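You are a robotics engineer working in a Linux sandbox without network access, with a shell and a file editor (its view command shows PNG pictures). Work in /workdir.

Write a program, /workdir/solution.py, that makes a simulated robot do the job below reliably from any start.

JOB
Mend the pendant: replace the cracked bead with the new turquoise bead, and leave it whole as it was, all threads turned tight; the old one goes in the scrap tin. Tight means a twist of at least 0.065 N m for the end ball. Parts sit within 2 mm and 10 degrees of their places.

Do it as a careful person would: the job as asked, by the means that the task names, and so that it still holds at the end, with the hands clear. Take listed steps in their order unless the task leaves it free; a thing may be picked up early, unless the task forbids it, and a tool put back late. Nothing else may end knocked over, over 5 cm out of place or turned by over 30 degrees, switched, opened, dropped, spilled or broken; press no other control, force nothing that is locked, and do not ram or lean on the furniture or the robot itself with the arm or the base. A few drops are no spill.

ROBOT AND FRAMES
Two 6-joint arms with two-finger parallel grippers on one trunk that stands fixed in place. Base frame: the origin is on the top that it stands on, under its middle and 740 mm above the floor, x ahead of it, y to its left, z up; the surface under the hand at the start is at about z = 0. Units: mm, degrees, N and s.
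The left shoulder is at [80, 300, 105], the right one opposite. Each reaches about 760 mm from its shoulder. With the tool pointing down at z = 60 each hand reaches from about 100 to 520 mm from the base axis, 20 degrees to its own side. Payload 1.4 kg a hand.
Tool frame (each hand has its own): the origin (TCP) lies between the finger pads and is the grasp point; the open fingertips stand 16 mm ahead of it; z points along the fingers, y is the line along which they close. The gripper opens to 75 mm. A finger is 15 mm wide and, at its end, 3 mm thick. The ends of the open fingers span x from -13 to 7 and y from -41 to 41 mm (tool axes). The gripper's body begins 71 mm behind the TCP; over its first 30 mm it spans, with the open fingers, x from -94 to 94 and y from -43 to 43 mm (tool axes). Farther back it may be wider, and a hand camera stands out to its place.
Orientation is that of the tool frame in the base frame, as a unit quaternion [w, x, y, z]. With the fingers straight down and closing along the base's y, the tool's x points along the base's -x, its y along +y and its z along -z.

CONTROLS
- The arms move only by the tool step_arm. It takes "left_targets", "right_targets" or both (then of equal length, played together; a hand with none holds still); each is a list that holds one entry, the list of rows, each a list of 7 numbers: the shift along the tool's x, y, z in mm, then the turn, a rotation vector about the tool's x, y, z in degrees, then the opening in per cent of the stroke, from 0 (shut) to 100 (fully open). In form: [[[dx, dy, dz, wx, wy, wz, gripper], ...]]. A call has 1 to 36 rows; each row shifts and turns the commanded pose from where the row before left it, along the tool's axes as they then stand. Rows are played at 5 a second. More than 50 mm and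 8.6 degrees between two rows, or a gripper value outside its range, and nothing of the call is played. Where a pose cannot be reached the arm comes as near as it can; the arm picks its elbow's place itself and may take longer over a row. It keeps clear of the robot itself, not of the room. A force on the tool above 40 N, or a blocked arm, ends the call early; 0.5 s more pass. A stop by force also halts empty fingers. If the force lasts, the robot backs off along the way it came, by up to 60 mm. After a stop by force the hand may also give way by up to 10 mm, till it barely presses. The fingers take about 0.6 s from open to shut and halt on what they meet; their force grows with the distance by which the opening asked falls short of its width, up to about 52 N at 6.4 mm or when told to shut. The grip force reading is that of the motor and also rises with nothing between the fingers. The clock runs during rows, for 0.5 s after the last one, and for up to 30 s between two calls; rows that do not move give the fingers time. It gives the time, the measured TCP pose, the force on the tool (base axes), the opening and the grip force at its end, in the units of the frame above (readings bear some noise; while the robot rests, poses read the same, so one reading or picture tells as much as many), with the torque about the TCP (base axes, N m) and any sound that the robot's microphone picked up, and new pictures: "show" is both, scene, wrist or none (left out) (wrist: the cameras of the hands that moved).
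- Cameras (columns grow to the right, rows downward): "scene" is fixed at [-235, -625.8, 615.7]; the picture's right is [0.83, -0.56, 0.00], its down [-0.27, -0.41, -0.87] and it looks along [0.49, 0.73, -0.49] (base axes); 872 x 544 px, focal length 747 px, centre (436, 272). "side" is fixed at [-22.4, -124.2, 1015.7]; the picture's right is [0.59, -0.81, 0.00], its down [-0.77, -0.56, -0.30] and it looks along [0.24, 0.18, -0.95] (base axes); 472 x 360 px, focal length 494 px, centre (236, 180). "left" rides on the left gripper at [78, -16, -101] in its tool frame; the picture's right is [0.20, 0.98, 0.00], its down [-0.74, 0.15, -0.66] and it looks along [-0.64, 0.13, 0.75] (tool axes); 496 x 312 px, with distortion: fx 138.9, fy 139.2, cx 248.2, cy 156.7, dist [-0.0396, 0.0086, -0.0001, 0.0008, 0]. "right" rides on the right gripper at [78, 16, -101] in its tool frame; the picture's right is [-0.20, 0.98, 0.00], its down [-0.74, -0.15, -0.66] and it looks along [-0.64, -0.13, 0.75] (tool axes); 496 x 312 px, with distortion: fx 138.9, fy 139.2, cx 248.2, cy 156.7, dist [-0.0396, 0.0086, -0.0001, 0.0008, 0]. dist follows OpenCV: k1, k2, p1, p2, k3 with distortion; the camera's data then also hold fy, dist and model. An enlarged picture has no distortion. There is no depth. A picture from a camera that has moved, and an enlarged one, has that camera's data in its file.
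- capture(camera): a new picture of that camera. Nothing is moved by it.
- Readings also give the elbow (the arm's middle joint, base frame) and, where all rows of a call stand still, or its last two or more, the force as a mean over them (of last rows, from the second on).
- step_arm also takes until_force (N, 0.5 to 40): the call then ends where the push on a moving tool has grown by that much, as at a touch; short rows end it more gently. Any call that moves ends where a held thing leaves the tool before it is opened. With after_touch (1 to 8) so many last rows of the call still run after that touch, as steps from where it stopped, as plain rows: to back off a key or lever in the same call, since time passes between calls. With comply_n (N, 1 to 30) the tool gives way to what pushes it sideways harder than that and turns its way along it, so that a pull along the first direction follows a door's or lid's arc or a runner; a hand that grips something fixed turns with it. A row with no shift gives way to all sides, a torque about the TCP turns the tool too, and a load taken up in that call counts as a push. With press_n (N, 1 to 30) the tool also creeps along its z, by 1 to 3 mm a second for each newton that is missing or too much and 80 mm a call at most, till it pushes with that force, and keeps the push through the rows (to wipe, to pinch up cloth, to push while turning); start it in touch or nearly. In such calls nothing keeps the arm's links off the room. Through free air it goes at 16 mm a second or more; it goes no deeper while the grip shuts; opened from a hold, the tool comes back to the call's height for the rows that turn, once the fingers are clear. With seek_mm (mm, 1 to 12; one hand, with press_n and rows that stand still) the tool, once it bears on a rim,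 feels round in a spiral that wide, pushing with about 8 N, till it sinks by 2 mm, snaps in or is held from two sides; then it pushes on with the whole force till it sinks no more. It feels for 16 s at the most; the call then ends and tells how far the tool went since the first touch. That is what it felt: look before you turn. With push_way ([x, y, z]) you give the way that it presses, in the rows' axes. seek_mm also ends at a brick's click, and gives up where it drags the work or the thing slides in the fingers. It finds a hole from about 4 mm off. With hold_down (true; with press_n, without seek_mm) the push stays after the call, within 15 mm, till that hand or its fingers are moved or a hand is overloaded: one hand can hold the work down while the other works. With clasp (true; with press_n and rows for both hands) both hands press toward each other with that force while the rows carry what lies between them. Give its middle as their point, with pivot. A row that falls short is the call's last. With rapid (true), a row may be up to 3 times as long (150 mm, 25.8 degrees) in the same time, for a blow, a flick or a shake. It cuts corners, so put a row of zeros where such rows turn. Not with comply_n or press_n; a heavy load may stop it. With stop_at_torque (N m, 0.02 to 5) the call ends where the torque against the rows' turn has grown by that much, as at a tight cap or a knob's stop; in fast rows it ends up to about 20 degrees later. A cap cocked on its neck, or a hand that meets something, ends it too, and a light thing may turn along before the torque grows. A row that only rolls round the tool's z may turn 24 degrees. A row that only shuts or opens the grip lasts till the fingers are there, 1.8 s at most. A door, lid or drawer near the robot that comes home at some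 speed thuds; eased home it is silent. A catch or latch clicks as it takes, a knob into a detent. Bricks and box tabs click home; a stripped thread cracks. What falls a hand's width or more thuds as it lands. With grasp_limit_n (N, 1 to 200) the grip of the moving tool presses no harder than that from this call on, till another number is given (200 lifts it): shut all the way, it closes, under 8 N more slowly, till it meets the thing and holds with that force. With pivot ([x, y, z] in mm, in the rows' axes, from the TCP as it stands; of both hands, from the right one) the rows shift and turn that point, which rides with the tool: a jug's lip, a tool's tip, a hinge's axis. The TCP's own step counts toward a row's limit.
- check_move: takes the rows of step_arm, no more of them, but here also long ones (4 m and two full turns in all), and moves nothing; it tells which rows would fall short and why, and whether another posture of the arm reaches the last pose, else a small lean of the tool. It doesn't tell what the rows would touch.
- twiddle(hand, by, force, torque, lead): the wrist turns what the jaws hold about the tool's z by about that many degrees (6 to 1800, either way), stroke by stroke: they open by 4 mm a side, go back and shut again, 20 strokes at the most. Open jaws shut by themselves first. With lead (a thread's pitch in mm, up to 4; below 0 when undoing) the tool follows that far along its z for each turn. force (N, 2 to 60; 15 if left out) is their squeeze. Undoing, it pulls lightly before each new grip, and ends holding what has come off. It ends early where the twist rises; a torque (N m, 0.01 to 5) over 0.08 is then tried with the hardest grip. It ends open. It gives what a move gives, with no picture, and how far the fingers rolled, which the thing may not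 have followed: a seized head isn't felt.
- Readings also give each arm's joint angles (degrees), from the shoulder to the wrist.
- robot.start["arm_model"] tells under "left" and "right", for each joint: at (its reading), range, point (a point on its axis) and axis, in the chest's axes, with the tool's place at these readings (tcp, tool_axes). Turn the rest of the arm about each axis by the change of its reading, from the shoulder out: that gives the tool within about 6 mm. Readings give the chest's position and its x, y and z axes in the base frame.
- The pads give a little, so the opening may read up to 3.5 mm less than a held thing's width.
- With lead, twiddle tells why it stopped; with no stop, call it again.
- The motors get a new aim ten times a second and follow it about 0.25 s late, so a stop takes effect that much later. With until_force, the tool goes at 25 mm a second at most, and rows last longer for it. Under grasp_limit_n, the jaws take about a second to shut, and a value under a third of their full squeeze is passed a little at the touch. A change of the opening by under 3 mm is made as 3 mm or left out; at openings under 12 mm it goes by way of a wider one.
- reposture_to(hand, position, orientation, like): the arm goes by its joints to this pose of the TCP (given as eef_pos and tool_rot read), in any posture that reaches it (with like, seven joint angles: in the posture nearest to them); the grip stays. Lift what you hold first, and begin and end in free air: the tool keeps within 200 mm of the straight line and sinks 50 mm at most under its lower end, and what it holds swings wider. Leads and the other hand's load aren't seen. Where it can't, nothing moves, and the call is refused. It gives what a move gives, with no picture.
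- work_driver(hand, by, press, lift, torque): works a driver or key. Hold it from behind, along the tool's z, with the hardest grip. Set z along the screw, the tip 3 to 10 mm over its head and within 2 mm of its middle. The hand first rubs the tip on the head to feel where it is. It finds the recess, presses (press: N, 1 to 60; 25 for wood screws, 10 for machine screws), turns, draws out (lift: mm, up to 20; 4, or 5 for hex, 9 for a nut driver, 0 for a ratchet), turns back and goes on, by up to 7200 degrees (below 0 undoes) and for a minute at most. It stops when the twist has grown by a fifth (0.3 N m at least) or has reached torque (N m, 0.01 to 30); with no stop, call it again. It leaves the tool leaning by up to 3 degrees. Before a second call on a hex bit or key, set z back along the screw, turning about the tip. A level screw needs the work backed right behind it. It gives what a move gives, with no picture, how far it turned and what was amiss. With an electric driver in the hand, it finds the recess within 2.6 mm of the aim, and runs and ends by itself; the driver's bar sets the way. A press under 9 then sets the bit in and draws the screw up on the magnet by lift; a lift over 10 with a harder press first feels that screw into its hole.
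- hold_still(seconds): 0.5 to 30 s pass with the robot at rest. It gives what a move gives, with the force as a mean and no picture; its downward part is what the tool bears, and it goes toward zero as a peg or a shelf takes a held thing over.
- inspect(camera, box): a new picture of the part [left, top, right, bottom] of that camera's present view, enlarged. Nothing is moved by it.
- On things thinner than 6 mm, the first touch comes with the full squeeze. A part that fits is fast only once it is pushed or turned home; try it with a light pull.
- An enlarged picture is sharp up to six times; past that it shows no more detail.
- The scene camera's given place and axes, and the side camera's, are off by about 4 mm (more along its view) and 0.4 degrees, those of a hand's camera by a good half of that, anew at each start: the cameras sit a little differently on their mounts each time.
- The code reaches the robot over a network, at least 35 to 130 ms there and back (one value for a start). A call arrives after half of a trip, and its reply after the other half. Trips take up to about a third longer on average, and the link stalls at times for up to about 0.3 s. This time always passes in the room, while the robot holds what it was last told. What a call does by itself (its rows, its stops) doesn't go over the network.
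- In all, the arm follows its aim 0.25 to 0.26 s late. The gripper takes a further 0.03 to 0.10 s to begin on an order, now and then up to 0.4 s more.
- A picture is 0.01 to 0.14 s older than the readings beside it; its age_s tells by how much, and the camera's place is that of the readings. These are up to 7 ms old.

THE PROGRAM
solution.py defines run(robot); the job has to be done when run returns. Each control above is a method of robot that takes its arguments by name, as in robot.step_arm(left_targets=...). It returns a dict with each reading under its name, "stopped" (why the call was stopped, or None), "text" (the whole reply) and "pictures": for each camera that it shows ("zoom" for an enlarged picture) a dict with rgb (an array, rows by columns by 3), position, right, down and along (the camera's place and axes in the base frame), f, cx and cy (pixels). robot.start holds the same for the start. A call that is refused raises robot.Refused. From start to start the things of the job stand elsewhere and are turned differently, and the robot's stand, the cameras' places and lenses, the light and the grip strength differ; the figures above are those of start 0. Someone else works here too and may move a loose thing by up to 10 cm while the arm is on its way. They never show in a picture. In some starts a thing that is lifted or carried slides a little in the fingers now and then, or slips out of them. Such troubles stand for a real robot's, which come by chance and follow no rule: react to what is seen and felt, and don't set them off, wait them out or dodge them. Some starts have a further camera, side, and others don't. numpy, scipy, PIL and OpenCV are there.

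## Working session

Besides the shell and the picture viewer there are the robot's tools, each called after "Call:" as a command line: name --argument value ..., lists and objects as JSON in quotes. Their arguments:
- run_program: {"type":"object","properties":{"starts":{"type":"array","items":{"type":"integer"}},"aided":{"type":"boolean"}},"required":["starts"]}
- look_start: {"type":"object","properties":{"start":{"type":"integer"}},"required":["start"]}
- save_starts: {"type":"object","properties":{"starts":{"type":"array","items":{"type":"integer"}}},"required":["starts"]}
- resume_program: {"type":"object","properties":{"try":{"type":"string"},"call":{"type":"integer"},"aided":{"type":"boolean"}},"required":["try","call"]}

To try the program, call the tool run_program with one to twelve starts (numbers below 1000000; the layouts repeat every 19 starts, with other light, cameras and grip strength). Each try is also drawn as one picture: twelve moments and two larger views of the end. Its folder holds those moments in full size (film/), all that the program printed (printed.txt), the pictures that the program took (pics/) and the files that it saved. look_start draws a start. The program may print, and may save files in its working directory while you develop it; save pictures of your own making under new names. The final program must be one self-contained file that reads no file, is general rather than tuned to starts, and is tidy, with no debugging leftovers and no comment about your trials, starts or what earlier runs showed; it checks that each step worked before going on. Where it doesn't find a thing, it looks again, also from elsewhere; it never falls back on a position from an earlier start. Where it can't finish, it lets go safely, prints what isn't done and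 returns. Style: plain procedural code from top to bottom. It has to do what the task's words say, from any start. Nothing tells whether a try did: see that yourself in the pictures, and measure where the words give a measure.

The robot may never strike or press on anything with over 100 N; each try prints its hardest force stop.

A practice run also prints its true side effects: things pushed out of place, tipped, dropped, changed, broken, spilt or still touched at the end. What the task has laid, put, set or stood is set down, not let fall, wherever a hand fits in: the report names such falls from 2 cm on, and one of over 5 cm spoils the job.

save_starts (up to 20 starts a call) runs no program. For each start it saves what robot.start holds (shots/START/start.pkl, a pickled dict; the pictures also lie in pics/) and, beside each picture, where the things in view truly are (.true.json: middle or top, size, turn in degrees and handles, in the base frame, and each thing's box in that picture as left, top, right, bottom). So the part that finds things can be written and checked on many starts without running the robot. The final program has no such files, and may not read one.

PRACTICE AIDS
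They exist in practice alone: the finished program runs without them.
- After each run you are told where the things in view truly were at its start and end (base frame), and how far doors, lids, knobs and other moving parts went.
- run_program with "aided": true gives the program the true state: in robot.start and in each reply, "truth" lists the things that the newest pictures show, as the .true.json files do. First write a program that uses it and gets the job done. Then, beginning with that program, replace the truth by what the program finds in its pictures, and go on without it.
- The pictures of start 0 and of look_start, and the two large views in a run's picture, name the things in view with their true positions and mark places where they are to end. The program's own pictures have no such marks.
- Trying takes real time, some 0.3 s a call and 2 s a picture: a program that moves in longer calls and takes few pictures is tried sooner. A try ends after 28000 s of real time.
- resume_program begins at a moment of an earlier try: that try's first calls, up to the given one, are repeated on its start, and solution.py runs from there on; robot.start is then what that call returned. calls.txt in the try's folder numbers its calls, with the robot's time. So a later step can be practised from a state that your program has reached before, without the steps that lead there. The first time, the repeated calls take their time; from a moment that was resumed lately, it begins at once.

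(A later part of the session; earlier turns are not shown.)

View /workdir/tmp/a.png

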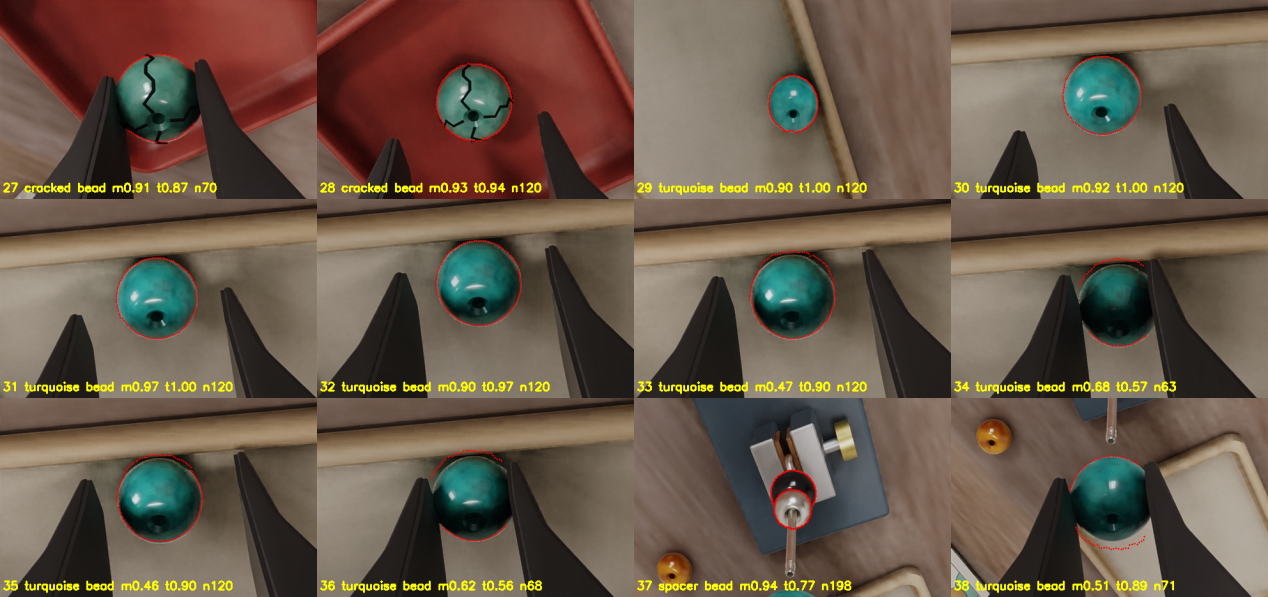

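```bash
cd /workdir && cat build.sh && wc -l src/* && cat src/a_head.py src/b_arm.py
```

```text
cat src/[a-z]_*.py $@ > solution.py; python -c "import solution"
   85 src/a_head.py
  234 src/b_arm.py
  149 src/c_find.py
  203 src/d_measure.py
  121 src/e_plan.py
  191 src/f_look.py
  279 src/g_act.py
  104 src/h_job.py
 1366 total
"""Mend the bead pendant: swap the cracked bead for the new one and screw the end ball back on.

Lengths are in mm and angles in degrees.  The arm's readings are some degrees off, so the
program measures the joints' offsets with the hand camera and plans in true coordinates.
"""
import re
from collections import namedtuple
from types import SimpleNamespace

import cv2
import numpy as np
from scipy.ndimage import gaussian_filter1d
from scipy.optimize import least_squares
from scipy.spatial.transform import Rotation

UP = np.array([0.0, 0.0, 1.0])
JOINTS = [0, 1, 3, 4, 5, 6]

# A part is a sphere with flats `half` from its centre; on the pin its centre is at height `seat`.
Part = namedtuple("Part", "name colour radius half seat")
ONYX = Part("onyx bead", "dark", 8.7, 7.5, 65.6)
SPACER = Part("spacer bead", "silver", 7.0, 6.0, 79.0)
CRACKED = Part("cracked bead", "green", 11.4, 9.5, 94.5)
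NEW = Part("turquoise bead", "green", 11.4, 9.5, 94.5)
AMBER = Part("amber bead", "amber", 9.35, 8.0, 112.0)
BALL = Part("end ball", "silver", 6.9, 5.7, 125.7)
PIN_TOP = 125.0
TRAY_FLOOR = 6.0
TIN_FLOOR = 4.0


class Setback(Exception):
    """A step didn't go as planned; the robot looks again and repeats it."""


# ---------------------------------------------------------------- geometry

def unit(v):
    return v / np.linalg.norm(v, axis=-1, keepdims=True)


def length(v):
    return np.linalg.norm(v, axis=-1)


def rotation(vector):
    return Rotation.from_rotvec(np.radians(vector)).as_matrix()


def rotation_vector(matrix):
    return np.degrees(Rotation.from_matrix(matrix).as_rotvec())


def turned(matrix, vector):
    return np.einsum("...ij,...j->...i", matrix, vector)


def grid(*ranges):
    return np.stack(np.meshgrid(*ranges, indexing="ij"), axis=-1).reshape(-1, len(ranges)).astype(float)


def ring(radius, height=0.0, count=12):
    angles = np.arange(count) * 2 * np.pi / count
    return np.stack([radius * np.cos(angles), radius * np.sin(angles), np.full(count, height)], axis=1)


def frame(half_x, half_y, height, count=5):
    """Points along a level rectangle."""
    steps = np.linspace(-1, 1, count)
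    return np.vstack([grid(steps * half_x, [-half_y, half_y], [height]),
                      grid([-half_x, half_x], steps[1:-1] * half_y, [height])])


def placed(points, places):
    """A thing's own points in the base frame, for places given as x, y and turn."""
    x, y, turn = np.moveaxis(places, -1, 0)[..., None]
    cos, sin = np.cos(np.radians(turn)), np.sin(np.radians(turn))
    return np.stack([x + cos * points[:, 0] - sin * points[:, 1], y + sin * points[:, 0] + cos * points[:, 1],
                     0 * x + points[:, 2]], axis=-1)


def above(place, height):
    return np.array([place[0], place[1], height])


# ---------------------------------------------------------------- the arm

BACKLASH = np.array([0.12, 0.03, 0.0, 0.0, 0.03, 0.12])


def make_arm(robot, side):
    model = robot.start["arm_model"][side]
    chest = UP * robot.start["chest position"][2]
    sign = 1 if side == "right" else -1
    along = unit(np.array([-0.6432, -sign * 0.1330, 0.7541]))
    down = unit(np.cross(along, [-sign * 0.2026, 0.9793, 0.0]))
    arm = SimpleNamespace(
        robot=robot, side=side, at=np.array(model["at"])[JOINTS], limits=np.array(model["range"])[JOINTS],
        axes=unit(np.array(model["axis"])[JOINTS]), points=np.array(model["point"])[JOINTS] + chest,
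        tcp=model["tcp"] + chest, tool=Rotation.from_matrix(np.array(model["tool_axes"]).T).as_matrix(),
        lens=np.array([78.2, sign * 16.1, -100.2]), lens_axes=np.stack([np.cross(down, along), down, along], 1),
        offset=np.zeros(6), mount=np.zeros(6), backlash=BACKLASH, friction=np.full(6, 0.25), slack=np.zeros(6),
        motors=None, lag=np.zeros(6), sent=np.zeros(6), opening=100.0, gains=None, tips=[], raised=False,
        held=None, hold=None, lean=0.0)
    take_readings(arm, robot.start)
    return arm


def forward(arm, joints):
    """Tool position, tool axes and Jacobian at these joint angles (one set or many)."""
    steps = rotation(((joints - arm.at)[..., None] * arm.axes).reshape(-1, 3)).reshape(*joints.shape, 3, 3)
    turn, shift, axes, points = np.eye(3) + 0 * steps[..., 0, :, :], 0.0, [], []
    for k in range(6):
        axes.append(turn @ arm.axes[k])
        points.append(turn @ arm.points[k] + shift)
        turn = turn @ steps[..., k, :, :]
        shift = points[-1] - turn @ arm.points[k]
    position = turn @ arm.tcp + shift
    jacobian = np.concatenate([np.radians(np.cross(axes, position - np.array(points))), axes], axis=-1)
    return position, turn @ arm.tool, np.moveaxis(jacobian, 0, -1)


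def inverse(arm, position, axes, joints):
    """True joint angles for a pose, and by how many degrees the joints' limits make the tool miss it."""
    low, high = arm.limits.T + arm.offset + [[1.5], [-1.5]]
    weight = np.array([1.0, 1.0, 1.0, 0.3, 0.3, 0.3])
    joints = np.clip(joints, low, high)
    for _ in range(40):
        now, now_axes, jacobian = forward(arm, joints)
        error = np.r_[position - now, rotation_vector(axes @ now_axes.T)]
        free = np.ones(6)
        for _ in range(2):
            system = jacobian * weight[:, None] * free
            step = np.linalg.solve(system.T @ system + 1e-3 * np.eye(6), system.T @ (error * weight))
            free[((joints <= low) & (step < 0)) | ((joints >= high) & (step > 0))] = 0
        if np.abs(step).max() < 0.002:
            break
        joints = np.clip(joints + step * min(1.0, 15 / np.abs(step).max()), low, high)
    return joints, length(error)


def take_readings(arm, reply, passed=()):
    """Keep the reply's readings.

    The rounded motor angles are sharpened by the tool's pose.  Each joint lags its motor by its
    backlash, to a side that follows from the angles passed on the way.
    """
    joints = np.array(reply[arm.side + "_joint angles"])[JOINTS]
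    position, axes, jacobian = forward(arm, joints)
    turn = rotation_vector(Rotation.from_quat(np.roll(reply[arm.side + "_tool_rot"], -1)).as_matrix() @ axes.T)
    system = np.vstack([jacobian[:3] / 0.12, jacobian[3:] / 0.06, np.eye(6) / 0.04])
    misfit = np.r_[(reply[arm.side + "_eef_pos"] - position) / 0.12, turn / 0.06, np.zeros(6)]
    motors = joints + np.linalg.lstsq(system, misfit, rcond=None)[0]
    if arm.motors is not None:
        way = [arm.motors] + [np.where(np.abs(angles - motors) < 0.5, motors, angles) for angles in passed] + [motors]
        for step in np.diff(way, axis=0):
            arm.lag = np.clip(arm.lag + step / np.maximum(arm.backlash, 0.08), -1, 1)
    arm.motors, arm.joints = motors, motors - arm.backlash * arm.lag
    arm.gap = reply[arm.side + "_finger_gap"]
    arm.reply = reply


def tool_pose(arm):
    return forward(arm, arm.joints + arm.offset)[:2]


def bearing(arm, point):
    """The direction from the arm's foot to a point."""
    return np.degrees(np.arctan2(point[1] - arm.points[0][1], point[0] - arm.points[0][0]))


def hand_axes(arm, point, roll=0.0, lean=0.0):
    """Tool axes over a point: fingers down and leaning away from the arm's foot, then turned clockwise."""
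    return rotation(UP * (bearing(arm, point) - roll)) @ rotation([0, -lean, 0]) @ np.diag([-1.0, 1.0, -1.0])


def grips(arm, part):
    return -5.0 < arm.gap - 2 * part.radius < 1.5


def rows_through(arm, aims):
    """The rows that step the command from the first of these motor angles through the others."""
    positions, axes, _ = forward(arm, np.array(aims))
    backs = axes[:-1].swapaxes(1, 2)
    rows = np.c_[turned(backs, np.diff(positions, axis=0)), rotation_vector(backs @ axes[1:]),
                 np.full(len(backs), arm.opening)]
    return {arm.side + "_targets": [rows.tolist()]}


def play_aims(arm, aims, passed=(), **options):
    try:
        reply = arm.robot.step_arm(**rows_through(arm, aims), **options)
    except arm.robot.Refused as refusal:
        raise Setback(str(refusal))
    take_readings(arm, reply, () if reply["stopped"] else passed)
    arm.slack = (arm.motors if reply["stopped"] else aims[-1]) - arm.joints
    arm.sent = arm.sent + aims[-1] - aims[0]
    if reply["stopped"]:
        raise Setback(reply["stopped"])
    if arm.held and not grips(arm, arm.held):
        raise Setback("the %s has left the fingers" % arm.held.name)


def in_rows(arm, path):
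    """Split the steps of a path that are too long for one row."""
    path = np.array([arm.joints + arm.offset, *path])
    positions, axes, _ = forward(arm, path)
    counts = 1 + np.maximum(length(np.diff(positions, axis=0)) // 35,
                            length(rotation_vector(axes[1:] @ axes[:-1].swapaxes(1, 2))) // 7.3).astype(int)
    return np.vstack([np.linspace(*ends, count + 1)[1:] for *ends, count in zip(path, path[1:], counts)])


def led_aims(arm, targets, lead=1.0):
    """The present aim, then those that bring the joints to the targets: each is led by its friction and backlash.

    In free air no joint stays farther than that from its command, which keeps the reckoning from drifting.
    """
    play = arm.friction + arm.backlash
    joints, slack = arm.joints, np.clip(arm.slack, -play, play)
    aims = [joints + slack]
    for target in targets:
        step = target - joints
        led = np.clip(slack + lead * step * np.clip(np.abs(step) * 60, 0, 10), -play, play)
        joints, slack = target, np.where(step * (led - slack) > 0, led, slack)
        aims.append(joints + slack)
    return aims


def follow(arm, path, lead=1.0):
    """Run through true joint angles."""
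    targets = in_rows(arm, path) - arm.offset
    aims = led_aims(arm, targets, lead)
    for first in range(0, len(targets), 36):
        play_aims(arm, aims[first:first + 37], targets[first:first + 36])


def relax(arm):
    """Take back any push beyond what the joints' friction holds."""
    held = np.clip(arm.joints + arm.slack, arm.motors - arm.friction / 2, arm.motors + arm.friction / 2)
    play_aims(arm, [arm.joints + arm.slack, held])


def eased(count):
    """Shares of a way for so many rows, starting and ending gently."""
    time = np.arange(1, count + 1) / count
    return time - 0.6 * np.sin(2 * np.pi * time) / (2 * np.pi)


def joint_path(arm, poses):
    joints, path = arm.joints + arm.offset, []
    for position, axes in poses:
        joints, _ = inverse(arm, position, axes, joints)
        path.append(joints)
    return path


def line_to(arm, position, axes, pace):
    """Move in a straight line, by about `pace` mm a row."""
    start, start_axes = tool_pose(arm)
    turn = rotation_vector(axes @ start_axes.T)
    count = int(max(length(position - start) / pace, length(turn) / 4)) + 2
    poses = [(start + share * (position - start), rotation(turn * share) @ start_axes) for share in eased(count)]
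    follow(arm, joint_path(arm, poses))
    if length(tool_pose(arm)[0] - position) > 25:
        raise Setback("the hand can't get there")


def settle_at(arm, position, axes, within):
    """Correct what friction has left.  The joints stick and slip, so it may take many tries."""
    before = arm.sent - arm.joints
    for tries in range(30):
        now, _, jacobian = forward(arm, arm.joints + arm.offset)
        if length((now - position) * [1, 1, 0.6]) < within * (1 + tries / 20):
            break
        in_vain = arm.sent - arm.joints - before
        if length(jacobian[:3] @ in_vain) > 18:
            play_aims(arm, [arm.joints + arm.slack + in_vain * share for share in (1, 0.5, 0)])
            raise Setback("the hand is held back")
        follow(arm, joint_path(arm, [(position, axes)]), lead=0.1 * (length(now - position) > 1.0))
    relax(arm)
    SAY('settled', tries, tool_pose(arm)[0] - position, 'vain', jacobian[:3] @ (arm.sent - arm.joints - before), quiet=length(tool_pose(arm)[0] - position) < 2.5)


def feel(arm, rise, firmness=2.5):
    """Go up or down by the shoulder alone, so that no other joint's friction leads the tool astray.

    Gives True once the way is made, False where the tool is held back; it then still pushes.
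    """
    start, _, jacobian = forward(arm, arm.joints + arm.offset)
    per_mm, least_lag = np.eye(6)[1] * np.sign(rise) / jacobian[2, 1], 0.0
    follow(arm, [arm.joints + arm.offset + share * 1.5 * per_mm for share in eased(2)])
    for sent in np.arange(1.5, abs(rise) + 20, 1.5):
        gone = (tool_pose(arm)[0][2] - start[2]) * np.sign(rise)
        least_lag = min(least_lag, sent - gone)
        FEEL(arm, sent, gone)
        if gone > abs(rise):
            return True
        if sent - gone - least_lag > firmness + 0.6 / length(per_mm):
            break
        play_aims(arm, [arm.joints + arm.slack + share * 1.5 * per_mm for share in (0, 0.5, 1)])
    return False


def measure_friction(arm):
    """Rock every joint in free air: what it loses at a reversal is twice its friction."""
    rock, lost = np.array([2.0, -2.0, 2.0, -2.0, 3.0, 4.0]), []
    for sign in (1, -1, 1, -1, 1, -1):
        before = arm.motors
        play_aims(arm, [before + sign * rock * share for share in [0, *eased(5)]])
        lost.append(np.abs(rock) - np.abs(arm.motors - before))
    arm.friction = np.clip(0.42 * np.mean(lost[1:], axis=0), 0.05, 1.2)
    arm.slack = -np.sign(rock) * (arm.friction + arm.backlash)


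def set_fingers(arm, gap, **options):
    arm.opening = float(np.clip(gap / 0.75, 0, 100))
    play_aims(arm, [arm.joints + arm.slack] * 3, **options)
```

```bash
cd /workdir && cat src/c_find.py src/d_measure.py
```

```text
# ---------------------------------------------------------------- finding things by their colours

def fixed_picture(data):
    return SimpleNamespace(
        rgb=data["rgb"], f=data["f"], centre=np.array([data["cx"], data["cy"]]), position=np.array(data["position"]),
        axes=np.array([data["right"], data["down"], data["along"]]).T, gains=None, layers={}, blocks=[])


def project(picture, points):
    local = (points - picture.position) @ picture.axes
    return picture.centre + picture.f * local[..., :2] / np.maximum(local[..., 2:], 1e-3)


def rays(picture, pixels):
    return unit(np.insert((pixels - picture.centre) / picture.f, 2, 1.0, axis=-1)) @ picture.axes.T


def in_picture(picture, pixels, margin=0.0):
    return ((pixels >= margin) & (pixels < np.array(picture.rgb.shape[1::-1]) - margin)).all(axis=-1)


def pick(image, pixels):
    pixels = np.clip(pixels, 0, np.array(image.shape[1::-1]) - 1).astype(int)
    return image[pixels[..., 1], pixels[..., 0]]


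def wood_gains(picture):
    """Colour gains that give the table top a standard brown, whatever the light and the camera."""
    pixels = project(picture, grid(np.arange(60, 500, 4), np.arange(-300, 300, 4), [0]))
    colours = pick(picture.rgb, pixels[in_picture(picture, pixels)]) + 1.0
    warmth = np.log(colours[:, 0] / colours[:, 2])
    colours, warmth = colours[colours[:, 1] > 45], warmth[colours[:, 1] > 45]
    low, high = np.percentile(warmth, [50, 88])
    return np.array([140.0, 114.0, 96.0]) / np.median(colours[(warmth >= low) & (warmth <= high)], axis=0)


def ramp(values, start, end):
    return np.clip((values - start) / (end - start), 0, 1)


def colour_layers(picture):
    """For each colour name, how much each pixel has it, from 0 to 1."""
    if not picture.layers:
        gains = wood_gains(picture) if picture.gains is None else picture.gains
        red, green, blue = cv2.split(np.log(cv2.GaussianBlur(picture.rgb * gains, (0, 0), 0.7) + 6))
        light = np.exp(np.maximum(red, green))
        redness, blueness = red - green, blue - green
        lit = ramp(light, 35, 55)
        picture.layers = {
            "dark": ramp(light, 95, 60),
            "amber": ramp(blueness, -0.5, -0.75) * ramp(redness, 0.15, 0.3),
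            "green": ramp(redness, -0.15, -0.35) * ramp(blueness, 0.2, 0.1) * lit,
            "red": ramp(redness, 0.45, 0.65) * ramp(blueness, -0.6, -0.4),
            "slate": ramp(redness - blueness, 0.05, -0.08) * ramp(blueness, -0.02, 0.04) * lit,
            "pale": ramp(redness, 0.16, 0.09) * ramp(redness, -0.15, -0.05) * ramp(light, 90, 120),
            "tan": ramp(redness, -0.15, -0.05) * np.maximum(
                ramp(redness + blueness, 0.005, -0.06) * ramp(light, 80, 110),
                ramp(redness, 0.16, 0.12) * ramp(blueness, -0.02, -0.06) * ramp(light, 145, 170)),
            "silver": ramp(redness - blueness, 0.3, 0.2) * ramp(redness, -0.2, -0.1),
            "wood": (ramp(redness, 0.09, 0.15) * ramp(redness, 0.45, 0.35) * ramp(blueness, -0.42, -0.32) * lit),
        }
    return picture.layers


def on_leaflet(across, up):
    """Points of the leaflet's leaning face, measured from the middle of its lower edge."""
    points = grid(across, up)
    return np.stack([points[:, 0], 0.485 * points[:, 1], 0.875 * points[:, 1]], axis=1)


# A pattern lists a thing's colours: the colour, its weight, and the points of the thing that have it.
LEAFLET = [("dark", 0.5, on_leaflet([115, 185], [40, 65, 90])),
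           ("dark", 0.5, np.vstack([on_leaflet([-172, -128], [163]), on_leaflet([20, 75], [36]),
                                    on_leaflet([-13], [265]), on_leaflet([-50], [215])])),
           ("pale", 1.0, np.vstack([on_leaflet([-195, -105, -80, -20, 10, 90], [70, 100, 200, 230]),
                                    on_leaflet([60, 120, 180], [295]), on_leaflet([120, 190], [215, 14])])),
           ("amber", 0.5, np.vstack([on_leaflet([-117], [131]), on_leaflet([-153], [80])])),
           ("green", 0.3, np.vstack([on_leaflet([-153], [28]), on_leaflet([184], [265]), on_leaflet([48], [98])])),
           ("wood", 0.6, grid(np.linspace(-200, 200, 9), [-14], [0]))]
TRAY = [("tan", 1.0, np.vstack([frame(66, 56, 11, 7), frame(55, 45, TRAY_FLOOR), frame(30, 25, TRAY_FLOOR, 3)])),
        ("tan", -1.0, np.vstack([frame(75, 65, 7, 7), frame(88, 78, 0)]))]
TIN = [("red", 1.0, np.vstack([ring(20, 8), ring(36, 8), ring(43, 12, 24)])),
       ("red", -1.0, np.vstack([ring(53, 12, 24), ring(62, 8, 24)]))]


def pendant_pattern(stack):
    beads = [(part.colour, 1.0, ring(0.8 * part.radius, part.seat, 8)) for part in stack if part.colour != "silver"]
    base = [("slate", 1.0, np.vstack([ring(28, 14), ring(35, 14)])), ("slate", -1.0, ring(62, 8))]
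    return [(colour, weight / (len(beads) + 1), points) for colour, weight, points in beads + base]


def part_pattern(part):
    height = part.half + TRAY_FLOOR / 2
    pattern = [(part.colour, 1.0, np.vstack([ring(share * part.radius, height, 8) for share in (0.4, 0.8)])),
               (part.colour, -1.0, ring(1.9 * part.radius, height))]
    return pattern + [("red", -1.0, ring(1.9 * part.radius, height))] * (part is NEW)


def hidden(job, picture, points):
    """Which points lie behind the leaflet or a held part, seen from this camera."""
    out = np.zeros(points.shape[:-1], bool)
    for centre, radius in picture.blocks:
        out |= length(np.cross(unit(points - picture.position), centre - picture.position)) < radius + 2
    if job.leaflet is not None:
        axes = rotation([0, 0, job.leaflet[2]]) @ rotation([-29.0, 0, 0])
        eye, local = (picture.position - above(job.leaflet, 0)) @ axes, (points - above(job.leaflet, 0)) @ axes
        share = eye[1] / (eye[1] - local[..., 1] + 1e-6)
        across, _, up = np.moveaxis(eye + share[..., None] * (local - eye), -1, 0)
        out |= (share > 0) & (share < 1.01) & (np.abs(across) < 225) & (up > -5) & (up < 320)
    return out


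def pattern_score(job, pictures, pattern, places):
    """How well the pictures show the pattern at each place: about 1 at best."""
    score = np.zeros(len(places))
    for colour, weight, points in pattern:
        points, total, seen = placed(points, places), 0.0, 0.0
        for picture in pictures:
            pixels = project(picture, points)
            shown = in_picture(picture, pixels) * 1.0
            if pattern is not LEAFLET:
                shown *= ~hidden(job, picture, points)
            tint = pick(colour_layers(picture)[colour], pixels)
            if colour not in ("dark", "silver"):
                shown *= 1 - pick(colour_layers(picture)["dark"], pixels) * (1 - tint)
            total = total + (tint * shown).sum(axis=1)
            seen = seen + shown.sum(axis=1)
        doubt = 0.12 * points.shape[1]
        score += weight * (total + doubt * (weight < 0) * 0.5) / (seen + doubt)
    return score


def search(job, pictures, pattern, around, reach, step, turns=(0.0,), allowed=None):
    """The place (x, y, turn) within reach that shows the pattern best, and its score."""
    span = np.arange(-reach, reach + 1, step)
    places = grid(around[0] + span, around[1] + span, turns)
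    places = places[length(places[:, :2] - around[:2]) <= reach]
    if allowed:
        places = places[allowed(places)]
    spacing = np.array([step, step, turns[1] - turns[0] if len(turns) > 1 else 0.0])
    nudges = np.unique(grid(*[[-1, 0, 1]] * 3) * spacing, axis=0)
    for keep in (200, 40, 8, 1):
        scores = np.concatenate([pattern_score(job, pictures, pattern, some)
                                 for some in np.array_split(places, len(places) // 20000 + 1)])
        best, nudges = places[np.argsort(-scores)[:keep]], nudges / 2
        places = (best[:, None] + nudges).reshape(-1, 3)
    return best[0], scores.max()


# ---------------------------------------------------------------- measuring with the hand camera

def lens_pose(arm, joints, offset, mount):
    position, axes, _ = forward(arm, joints + offset)
    return position + axes @ (arm.lens + mount[:3]), axes @ rotation(mount[3:]) @ arm.lens_axes


def place_picture(arm, picture):
    """Give a hand picture the camera's place as it is best known now."""
    picture.position, picture.axes = lens_pose(arm, picture.motors - arm.backlash * picture.lag, arm.offset, arm.mount)
    return picture


def held_centre(arm):
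    position, axes = tool_pose(arm)
    return position + axes @ arm.hold


def hand_picture(arm, point=None, zoom=1.0, nominal=False):
    """The whole view, or an enlarged part round a point."""
    raw = arm.robot.start["pictures"][arm.side]
    size = np.array(raw["rgb"].shape[1::-1])
    box, corner = np.ceil(size / zoom), np.zeros(2)
    if point is not None:
        position, axes = lens_pose(arm, arm.joints, arm.offset, arm.mount * (not nominal))
        local = (point - position) @ axes
        slope = local[:2] / local[2]
        pixel = [raw["cx"], raw["cy"]] + raw["f"] * slope * (1 + raw["dist"][0] * (slope @ slope))
        corner = np.clip(np.round(pixel - box / 2), 0, size - box)
    reply = arm.robot.inspect(camera=arm.side, box=np.r_[corner, corner + box].astype(int).tolist())
    picture = fixed_picture(reply["pictures"]["zoom"])
    picture.motors, picture.lag, picture.gains = arm.motors, arm.lag, arm.gains
    picture.blocks = [(held_centre(arm), arm.held.radius + 1.0)] if arm.held else []
    return place_picture(arm, picture)


def behind_fingers(arm, picture, points):
    position, axes = tool_pose(arm)
    way = picture.position + (points - picture.position)[:, None] * np.linspace(0.3, 1.03, 150)[:, None]
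    x, y, z = np.moveaxis((way - position) @ axes, -1, 0)
    y = np.abs(y) - arm.gap / 2
    return ((z < 17.5) & (x < 8.5) & (y > -0.8) & (y < 4.5 + 0.3 * (16 - z))).any(axis=1)


def outlines(arm, picture, parts, centres, blocks):
    """The spheres' outline points that the camera sees freely, and for each the number of its part."""
    circle = ring(1.0, count=120)
    spheres = [(centre, part.radius) for centre, part in zip(centres, parts)] + list(blocks)
    points, numbers = [], []
    for number, (part, centre) in enumerate(zip(parts, centres)):
        sight = unit(centre - picture.position)
        across = unit(np.cross(sight, picture.axes[:, 1]))
        sine = part.radius / length(centre - picture.position)
        rim = centre + part.radius * (circle @ [across, np.cross(sight, across), sight] * np.sqrt(1 - sine ** 2)
                                      - sight * sine)
        free = (np.abs(rim[:, 2] - centre[2]) < part.half - 0.7) & ~behind_fingers(arm, picture, rim)
        for other, radius in spheres:
            if length(other - picture.position) < length(centre - picture.position):
                free &= length(np.cross(unit(rim - picture.position), other - picture.position)) > radius + 0.6
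        free &= in_picture(picture, project(picture, rim), 8)
        points.append(rim[free])
        numbers += [number] * free.sum()
    return np.vstack(points), np.array(numbers, int)


def nearest_edges(image, pixels, normals, reach):
    """The strongest colour edge along each normal, and its strength."""
    steps = np.arange(-reach, reach + 0.01, 0.25)
    profiles = 0
    for aside in (-1.5, 0, 1.5):
        where = pixels[:, None] + steps[:, None] * normals[:, None] + aside * normals[:, None, ::-1] * [1, -1] - 0.5
        profiles = profiles + cv2.remap(image, where.astype(np.float32), None, cv2.INTER_LINEAR,
                                        borderMode=cv2.BORDER_REPLICATE) / 3
    slopes = 4 * length(gaussian_filter1d(profiles, 2.5, axis=1, order=1, mode="nearest"))
    peak = np.argmax(slopes * np.exp(-0.8 * (steps / reach) ** 2), axis=1).clip(1, len(steps) - 2)
    before, at, after = (slopes[np.arange(len(peak)), peak + k] for k in (-1, 0, 1))
    shift = steps[peak] + 0.25 * np.clip((before - after) / (2 * np.minimum(before - 2 * at + after, -1e-6)), -1, 1)
    return pixels + shift[:, None] * normals, at


def best_shift(picture, parts, centres, points, numbers, spread):
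    """The shift, within the spread across and along the line of sight, that lays the outlines on edges."""
    image = cv2.GaussianBlur(picture.rgb.astype(np.float32), (0, 0), 1.5)
    slope = (cv2.Sobel(image, -1, 1, 0) + 1j * cv2.Sobel(image, -1, 0, 1)) / 8
    grain = (slope ** 2).sum(axis=2)
    grain /= np.abs(grain) + 4
    sight = unit(centres.mean(axis=0) - picture.position)
    across = unit(np.cross(sight, picture.axes[:, 1]))
    span = np.arange(-spread[0], spread[0] + 0.1, 0.35)
    shifts = grid(span, span, np.arange(-spread[1], spread[1] + 0.1, 4.0)) @ [across, np.cross(sight, across), sight]
    normals = unit(project(picture, points) - project(picture, centres[numbers])) @ [1, 1j]
    scores = (pick(grain, project(picture, points[::2] + shifts[:, None])) * np.conj(normals[::2]) ** 2).real.mean(1)
    inner = (0.75 * points + 0.25 * centres[numbers])
    for number in set(numbers):
        tint = pick(colour_layers(picture)[parts[number].colour],
                    project(picture, inner[numbers == number][::4] + shifts[:, None]))
        scores += 0.4 * tint.mean(axis=1) * np.mean(numbers == number)
    return shifts[np.argmax(scores)]


def measure(arm, parts, middle, spread=(4.0, 4.0), blocks=(), picture=None):
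    """Fit the outlines of one part, or of parts on the pin, whose mean centre is near `middle`.

    Gives that centre, the parts' axis and how much of the outlines lies on edges; None where they aren't there.
    """
    heights = np.array([part.seat for part in parts])
    heights, axis = (heights - heights.mean())[:, None], UP
    radii = np.array([part.radius for part in parts])
    picture = picture or hand_picture(arm, middle, 6.0)
    points, numbers = outlines(arm, picture, parts, middle + heights * axis, blocks)
    if len(points) < 25:
        return None
    middle = middle + best_shift(picture, parts, middle + heights * axis, points, numbers, spread)
    image = cv2.GaussianBlur(picture.rgb.astype(np.float32), (0, 0), 0.7)
    for reach in (1.5 if len(parts) > 2 else 0.8, 0.8, 0.6, 0.4, 0.4):
        points, numbers = outlines(arm, picture, parts, middle + heights * axis, blocks)
        if len(points) < 25:
            return None
        pixels = project(picture, points)
        normals = unit(pixels - project(picture, middle + heights[numbers] * axis))
        edges, strength = nearest_edges(image, pixels, normals,
                                        max(2.0, reach * picture.f / length(middle - picture.position)))
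        sights, trust = rays(picture, edges), np.minimum(strength / 6, 1)

        def gaps(x):
            centres = x[:3] + heights[numbers] * unit(np.r_[x[3:], 1.0])
            return length(np.cross(sights, centres - picture.position)) - radii[numbers]

        x = least_squares(lambda x: np.r_[gaps(x) * trust, x[3:] * (0.3 if len(parts) > 2 else 30)],
                          np.r_[middle, axis[:2] / axis[2]], loss="cauchy", f_scale=reach / 6).x
        middle, axis = x[:3], unit(np.r_[x[3:], 1.0])
    inner = project(picture, 0.7 * points + 0.3 * (middle + heights[numbers] * axis))
    layers = colour_layers(picture)
    tint = np.mean([pick(layers[parts[number].colour], pixel) for number, pixel in zip(numbers, inner)])
    shade = pick(layers["dark"], inner).mean()
    match = np.mean((np.abs(gaps(x)) < 0.9 * length(middle - picture.position) / picture.f) & (strength > 1.5))
    DEBUG(picture, parts, points, edges, match, tint)
    if match < 0.45 or (tint + 0.5 * shade < 0.3 and parts != [BALL]):
        return None
    return SimpleNamespace(middle=middle, axis=axis, match=match, tint=tint, picture=picture)


def find_fingertips(arm, pictures):
    """Where the camera sees the open fingers' tips.  They are dark in every picture; the background isn't."""
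    picture = place_picture(arm, pictures[-1])
    light = np.max([cv2.GaussianBlur(each.rgb.mean(axis=2), (0, 0), 1) for each in pictures], axis=0)
    position, axes = tool_pose(arm)
    for side in (-1, 1):
        tip = np.array([5.5, side * 39.6, 16.0])
        left, top = np.maximum(project(picture, position + axes @ tip).astype(int) - 35, 0)
        patch = light[top:top + 80, left:left + 70]
        dark = patch < (np.percentile(patch, 8) + np.median(patch[:15])) / 2
        count, labels = cv2.connectedComponents(dark.astype(np.uint8))
        rows, columns = np.nonzero(labels == 1 + np.argmax(np.bincount(labels[-1], minlength=count + 1)[1:]))
        columns = columns[rows < rows.min(initial=80) + 5]
        if 30 < len(columns) < 90 and rows.min() > 0:
            pixel = np.array([left + columns.mean() + 0.5, top + rows.min()])
            arm.tips.append((tip, rays(picture, pixel) @ picture.axes))


def calibrate(job, arm):
    """Fit the joints' offsets, the camera's mount and the pendant's place to the sightings of it."""
    motors, lags, seen, axes, heights, depth_error, axis_error = (
        np.array([getattr(each, name) for each in job.sightings])
        for name in ("motors", "lag", "seen", "axis", "height", "depth_error", "axis_error"))
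    doubt = np.r_[np.repeat([3.0, 3.0, 1.5, 0.3, 0.06, 0.06], 3) * (0.1 if job.calibrated else 1.0), 12.0, 12.0]

    def misfit(x):
        lenses, lens_axes = lens_pose(arm, motors - x[12:18] * lags, x[:6], x[6:12])
        miss = turned(lens_axes.swapaxes(1, 2), above(x[18:], 0) + heights[:, None] * UP - lenses) - seen
        depth = (miss * unit(seen)).sum(axis=1, keepdims=True)
        lens, turn = arm.lens + x[6:9], rotation(x[9:12]) @ arm.lens_axes
        return np.concatenate(
            [(miss - depth * unit(seen)).ravel() / 0.4, depth[:, 0] / depth_error,
             (np.degrees(turned(lens_axes, axes)[:, :2]) / axis_error[:, None]).ravel(),
             *[np.cross(turn @ sight, tip - lens) / 0.15 for tip, sight in arm.tips],
             (x - job.prior) / doubt])

    x = least_squares(misfit, np.r_[arm.offset, arm.mount, arm.backlash, job.pendant], loss="soft_l1", f_scale=2).x
    aim = arm.joints + arm.slack
    arm.offset, arm.mount, arm.backlash, job.pendant = x[:6], x[6:12], x[12:18], x[18:]
    arm.joints = arm.motors - arm.backlash * arm.lag
    arm.slack = aim - arm.joints


def note_sighting(job, arm, parts, fit):
    """Calibrate anew with one more view of the beads on the pin."""
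    picture = fit.picture
    seen = (fit.middle - picture.position) @ picture.axes
    size = sum(part.radius for part in parts if part.colour != "silver") + 4.0
    job.sightings.append(SimpleNamespace(
        motors=picture.motors, lag=picture.lag, seen=seen, axis=fit.axis @ picture.axes,
        height=np.mean([part.seat for part in parts]), depth_error=0.8 + (length(seen) / 150) ** 2 * 200 / size ** 2,
        axis_error={3: 2.0, 4: 1.0, 5: 0.7}.get(len(parts), 1e3)))
    calibrate(job, arm)


def at_height(fit, height):
    """Where the line of sight to a fitted centre passes a known height."""
    sight = fit.middle - fit.picture.position
    return fit.picture.position + sight * (height - fit.picture.position[2]) / sight[2]
```

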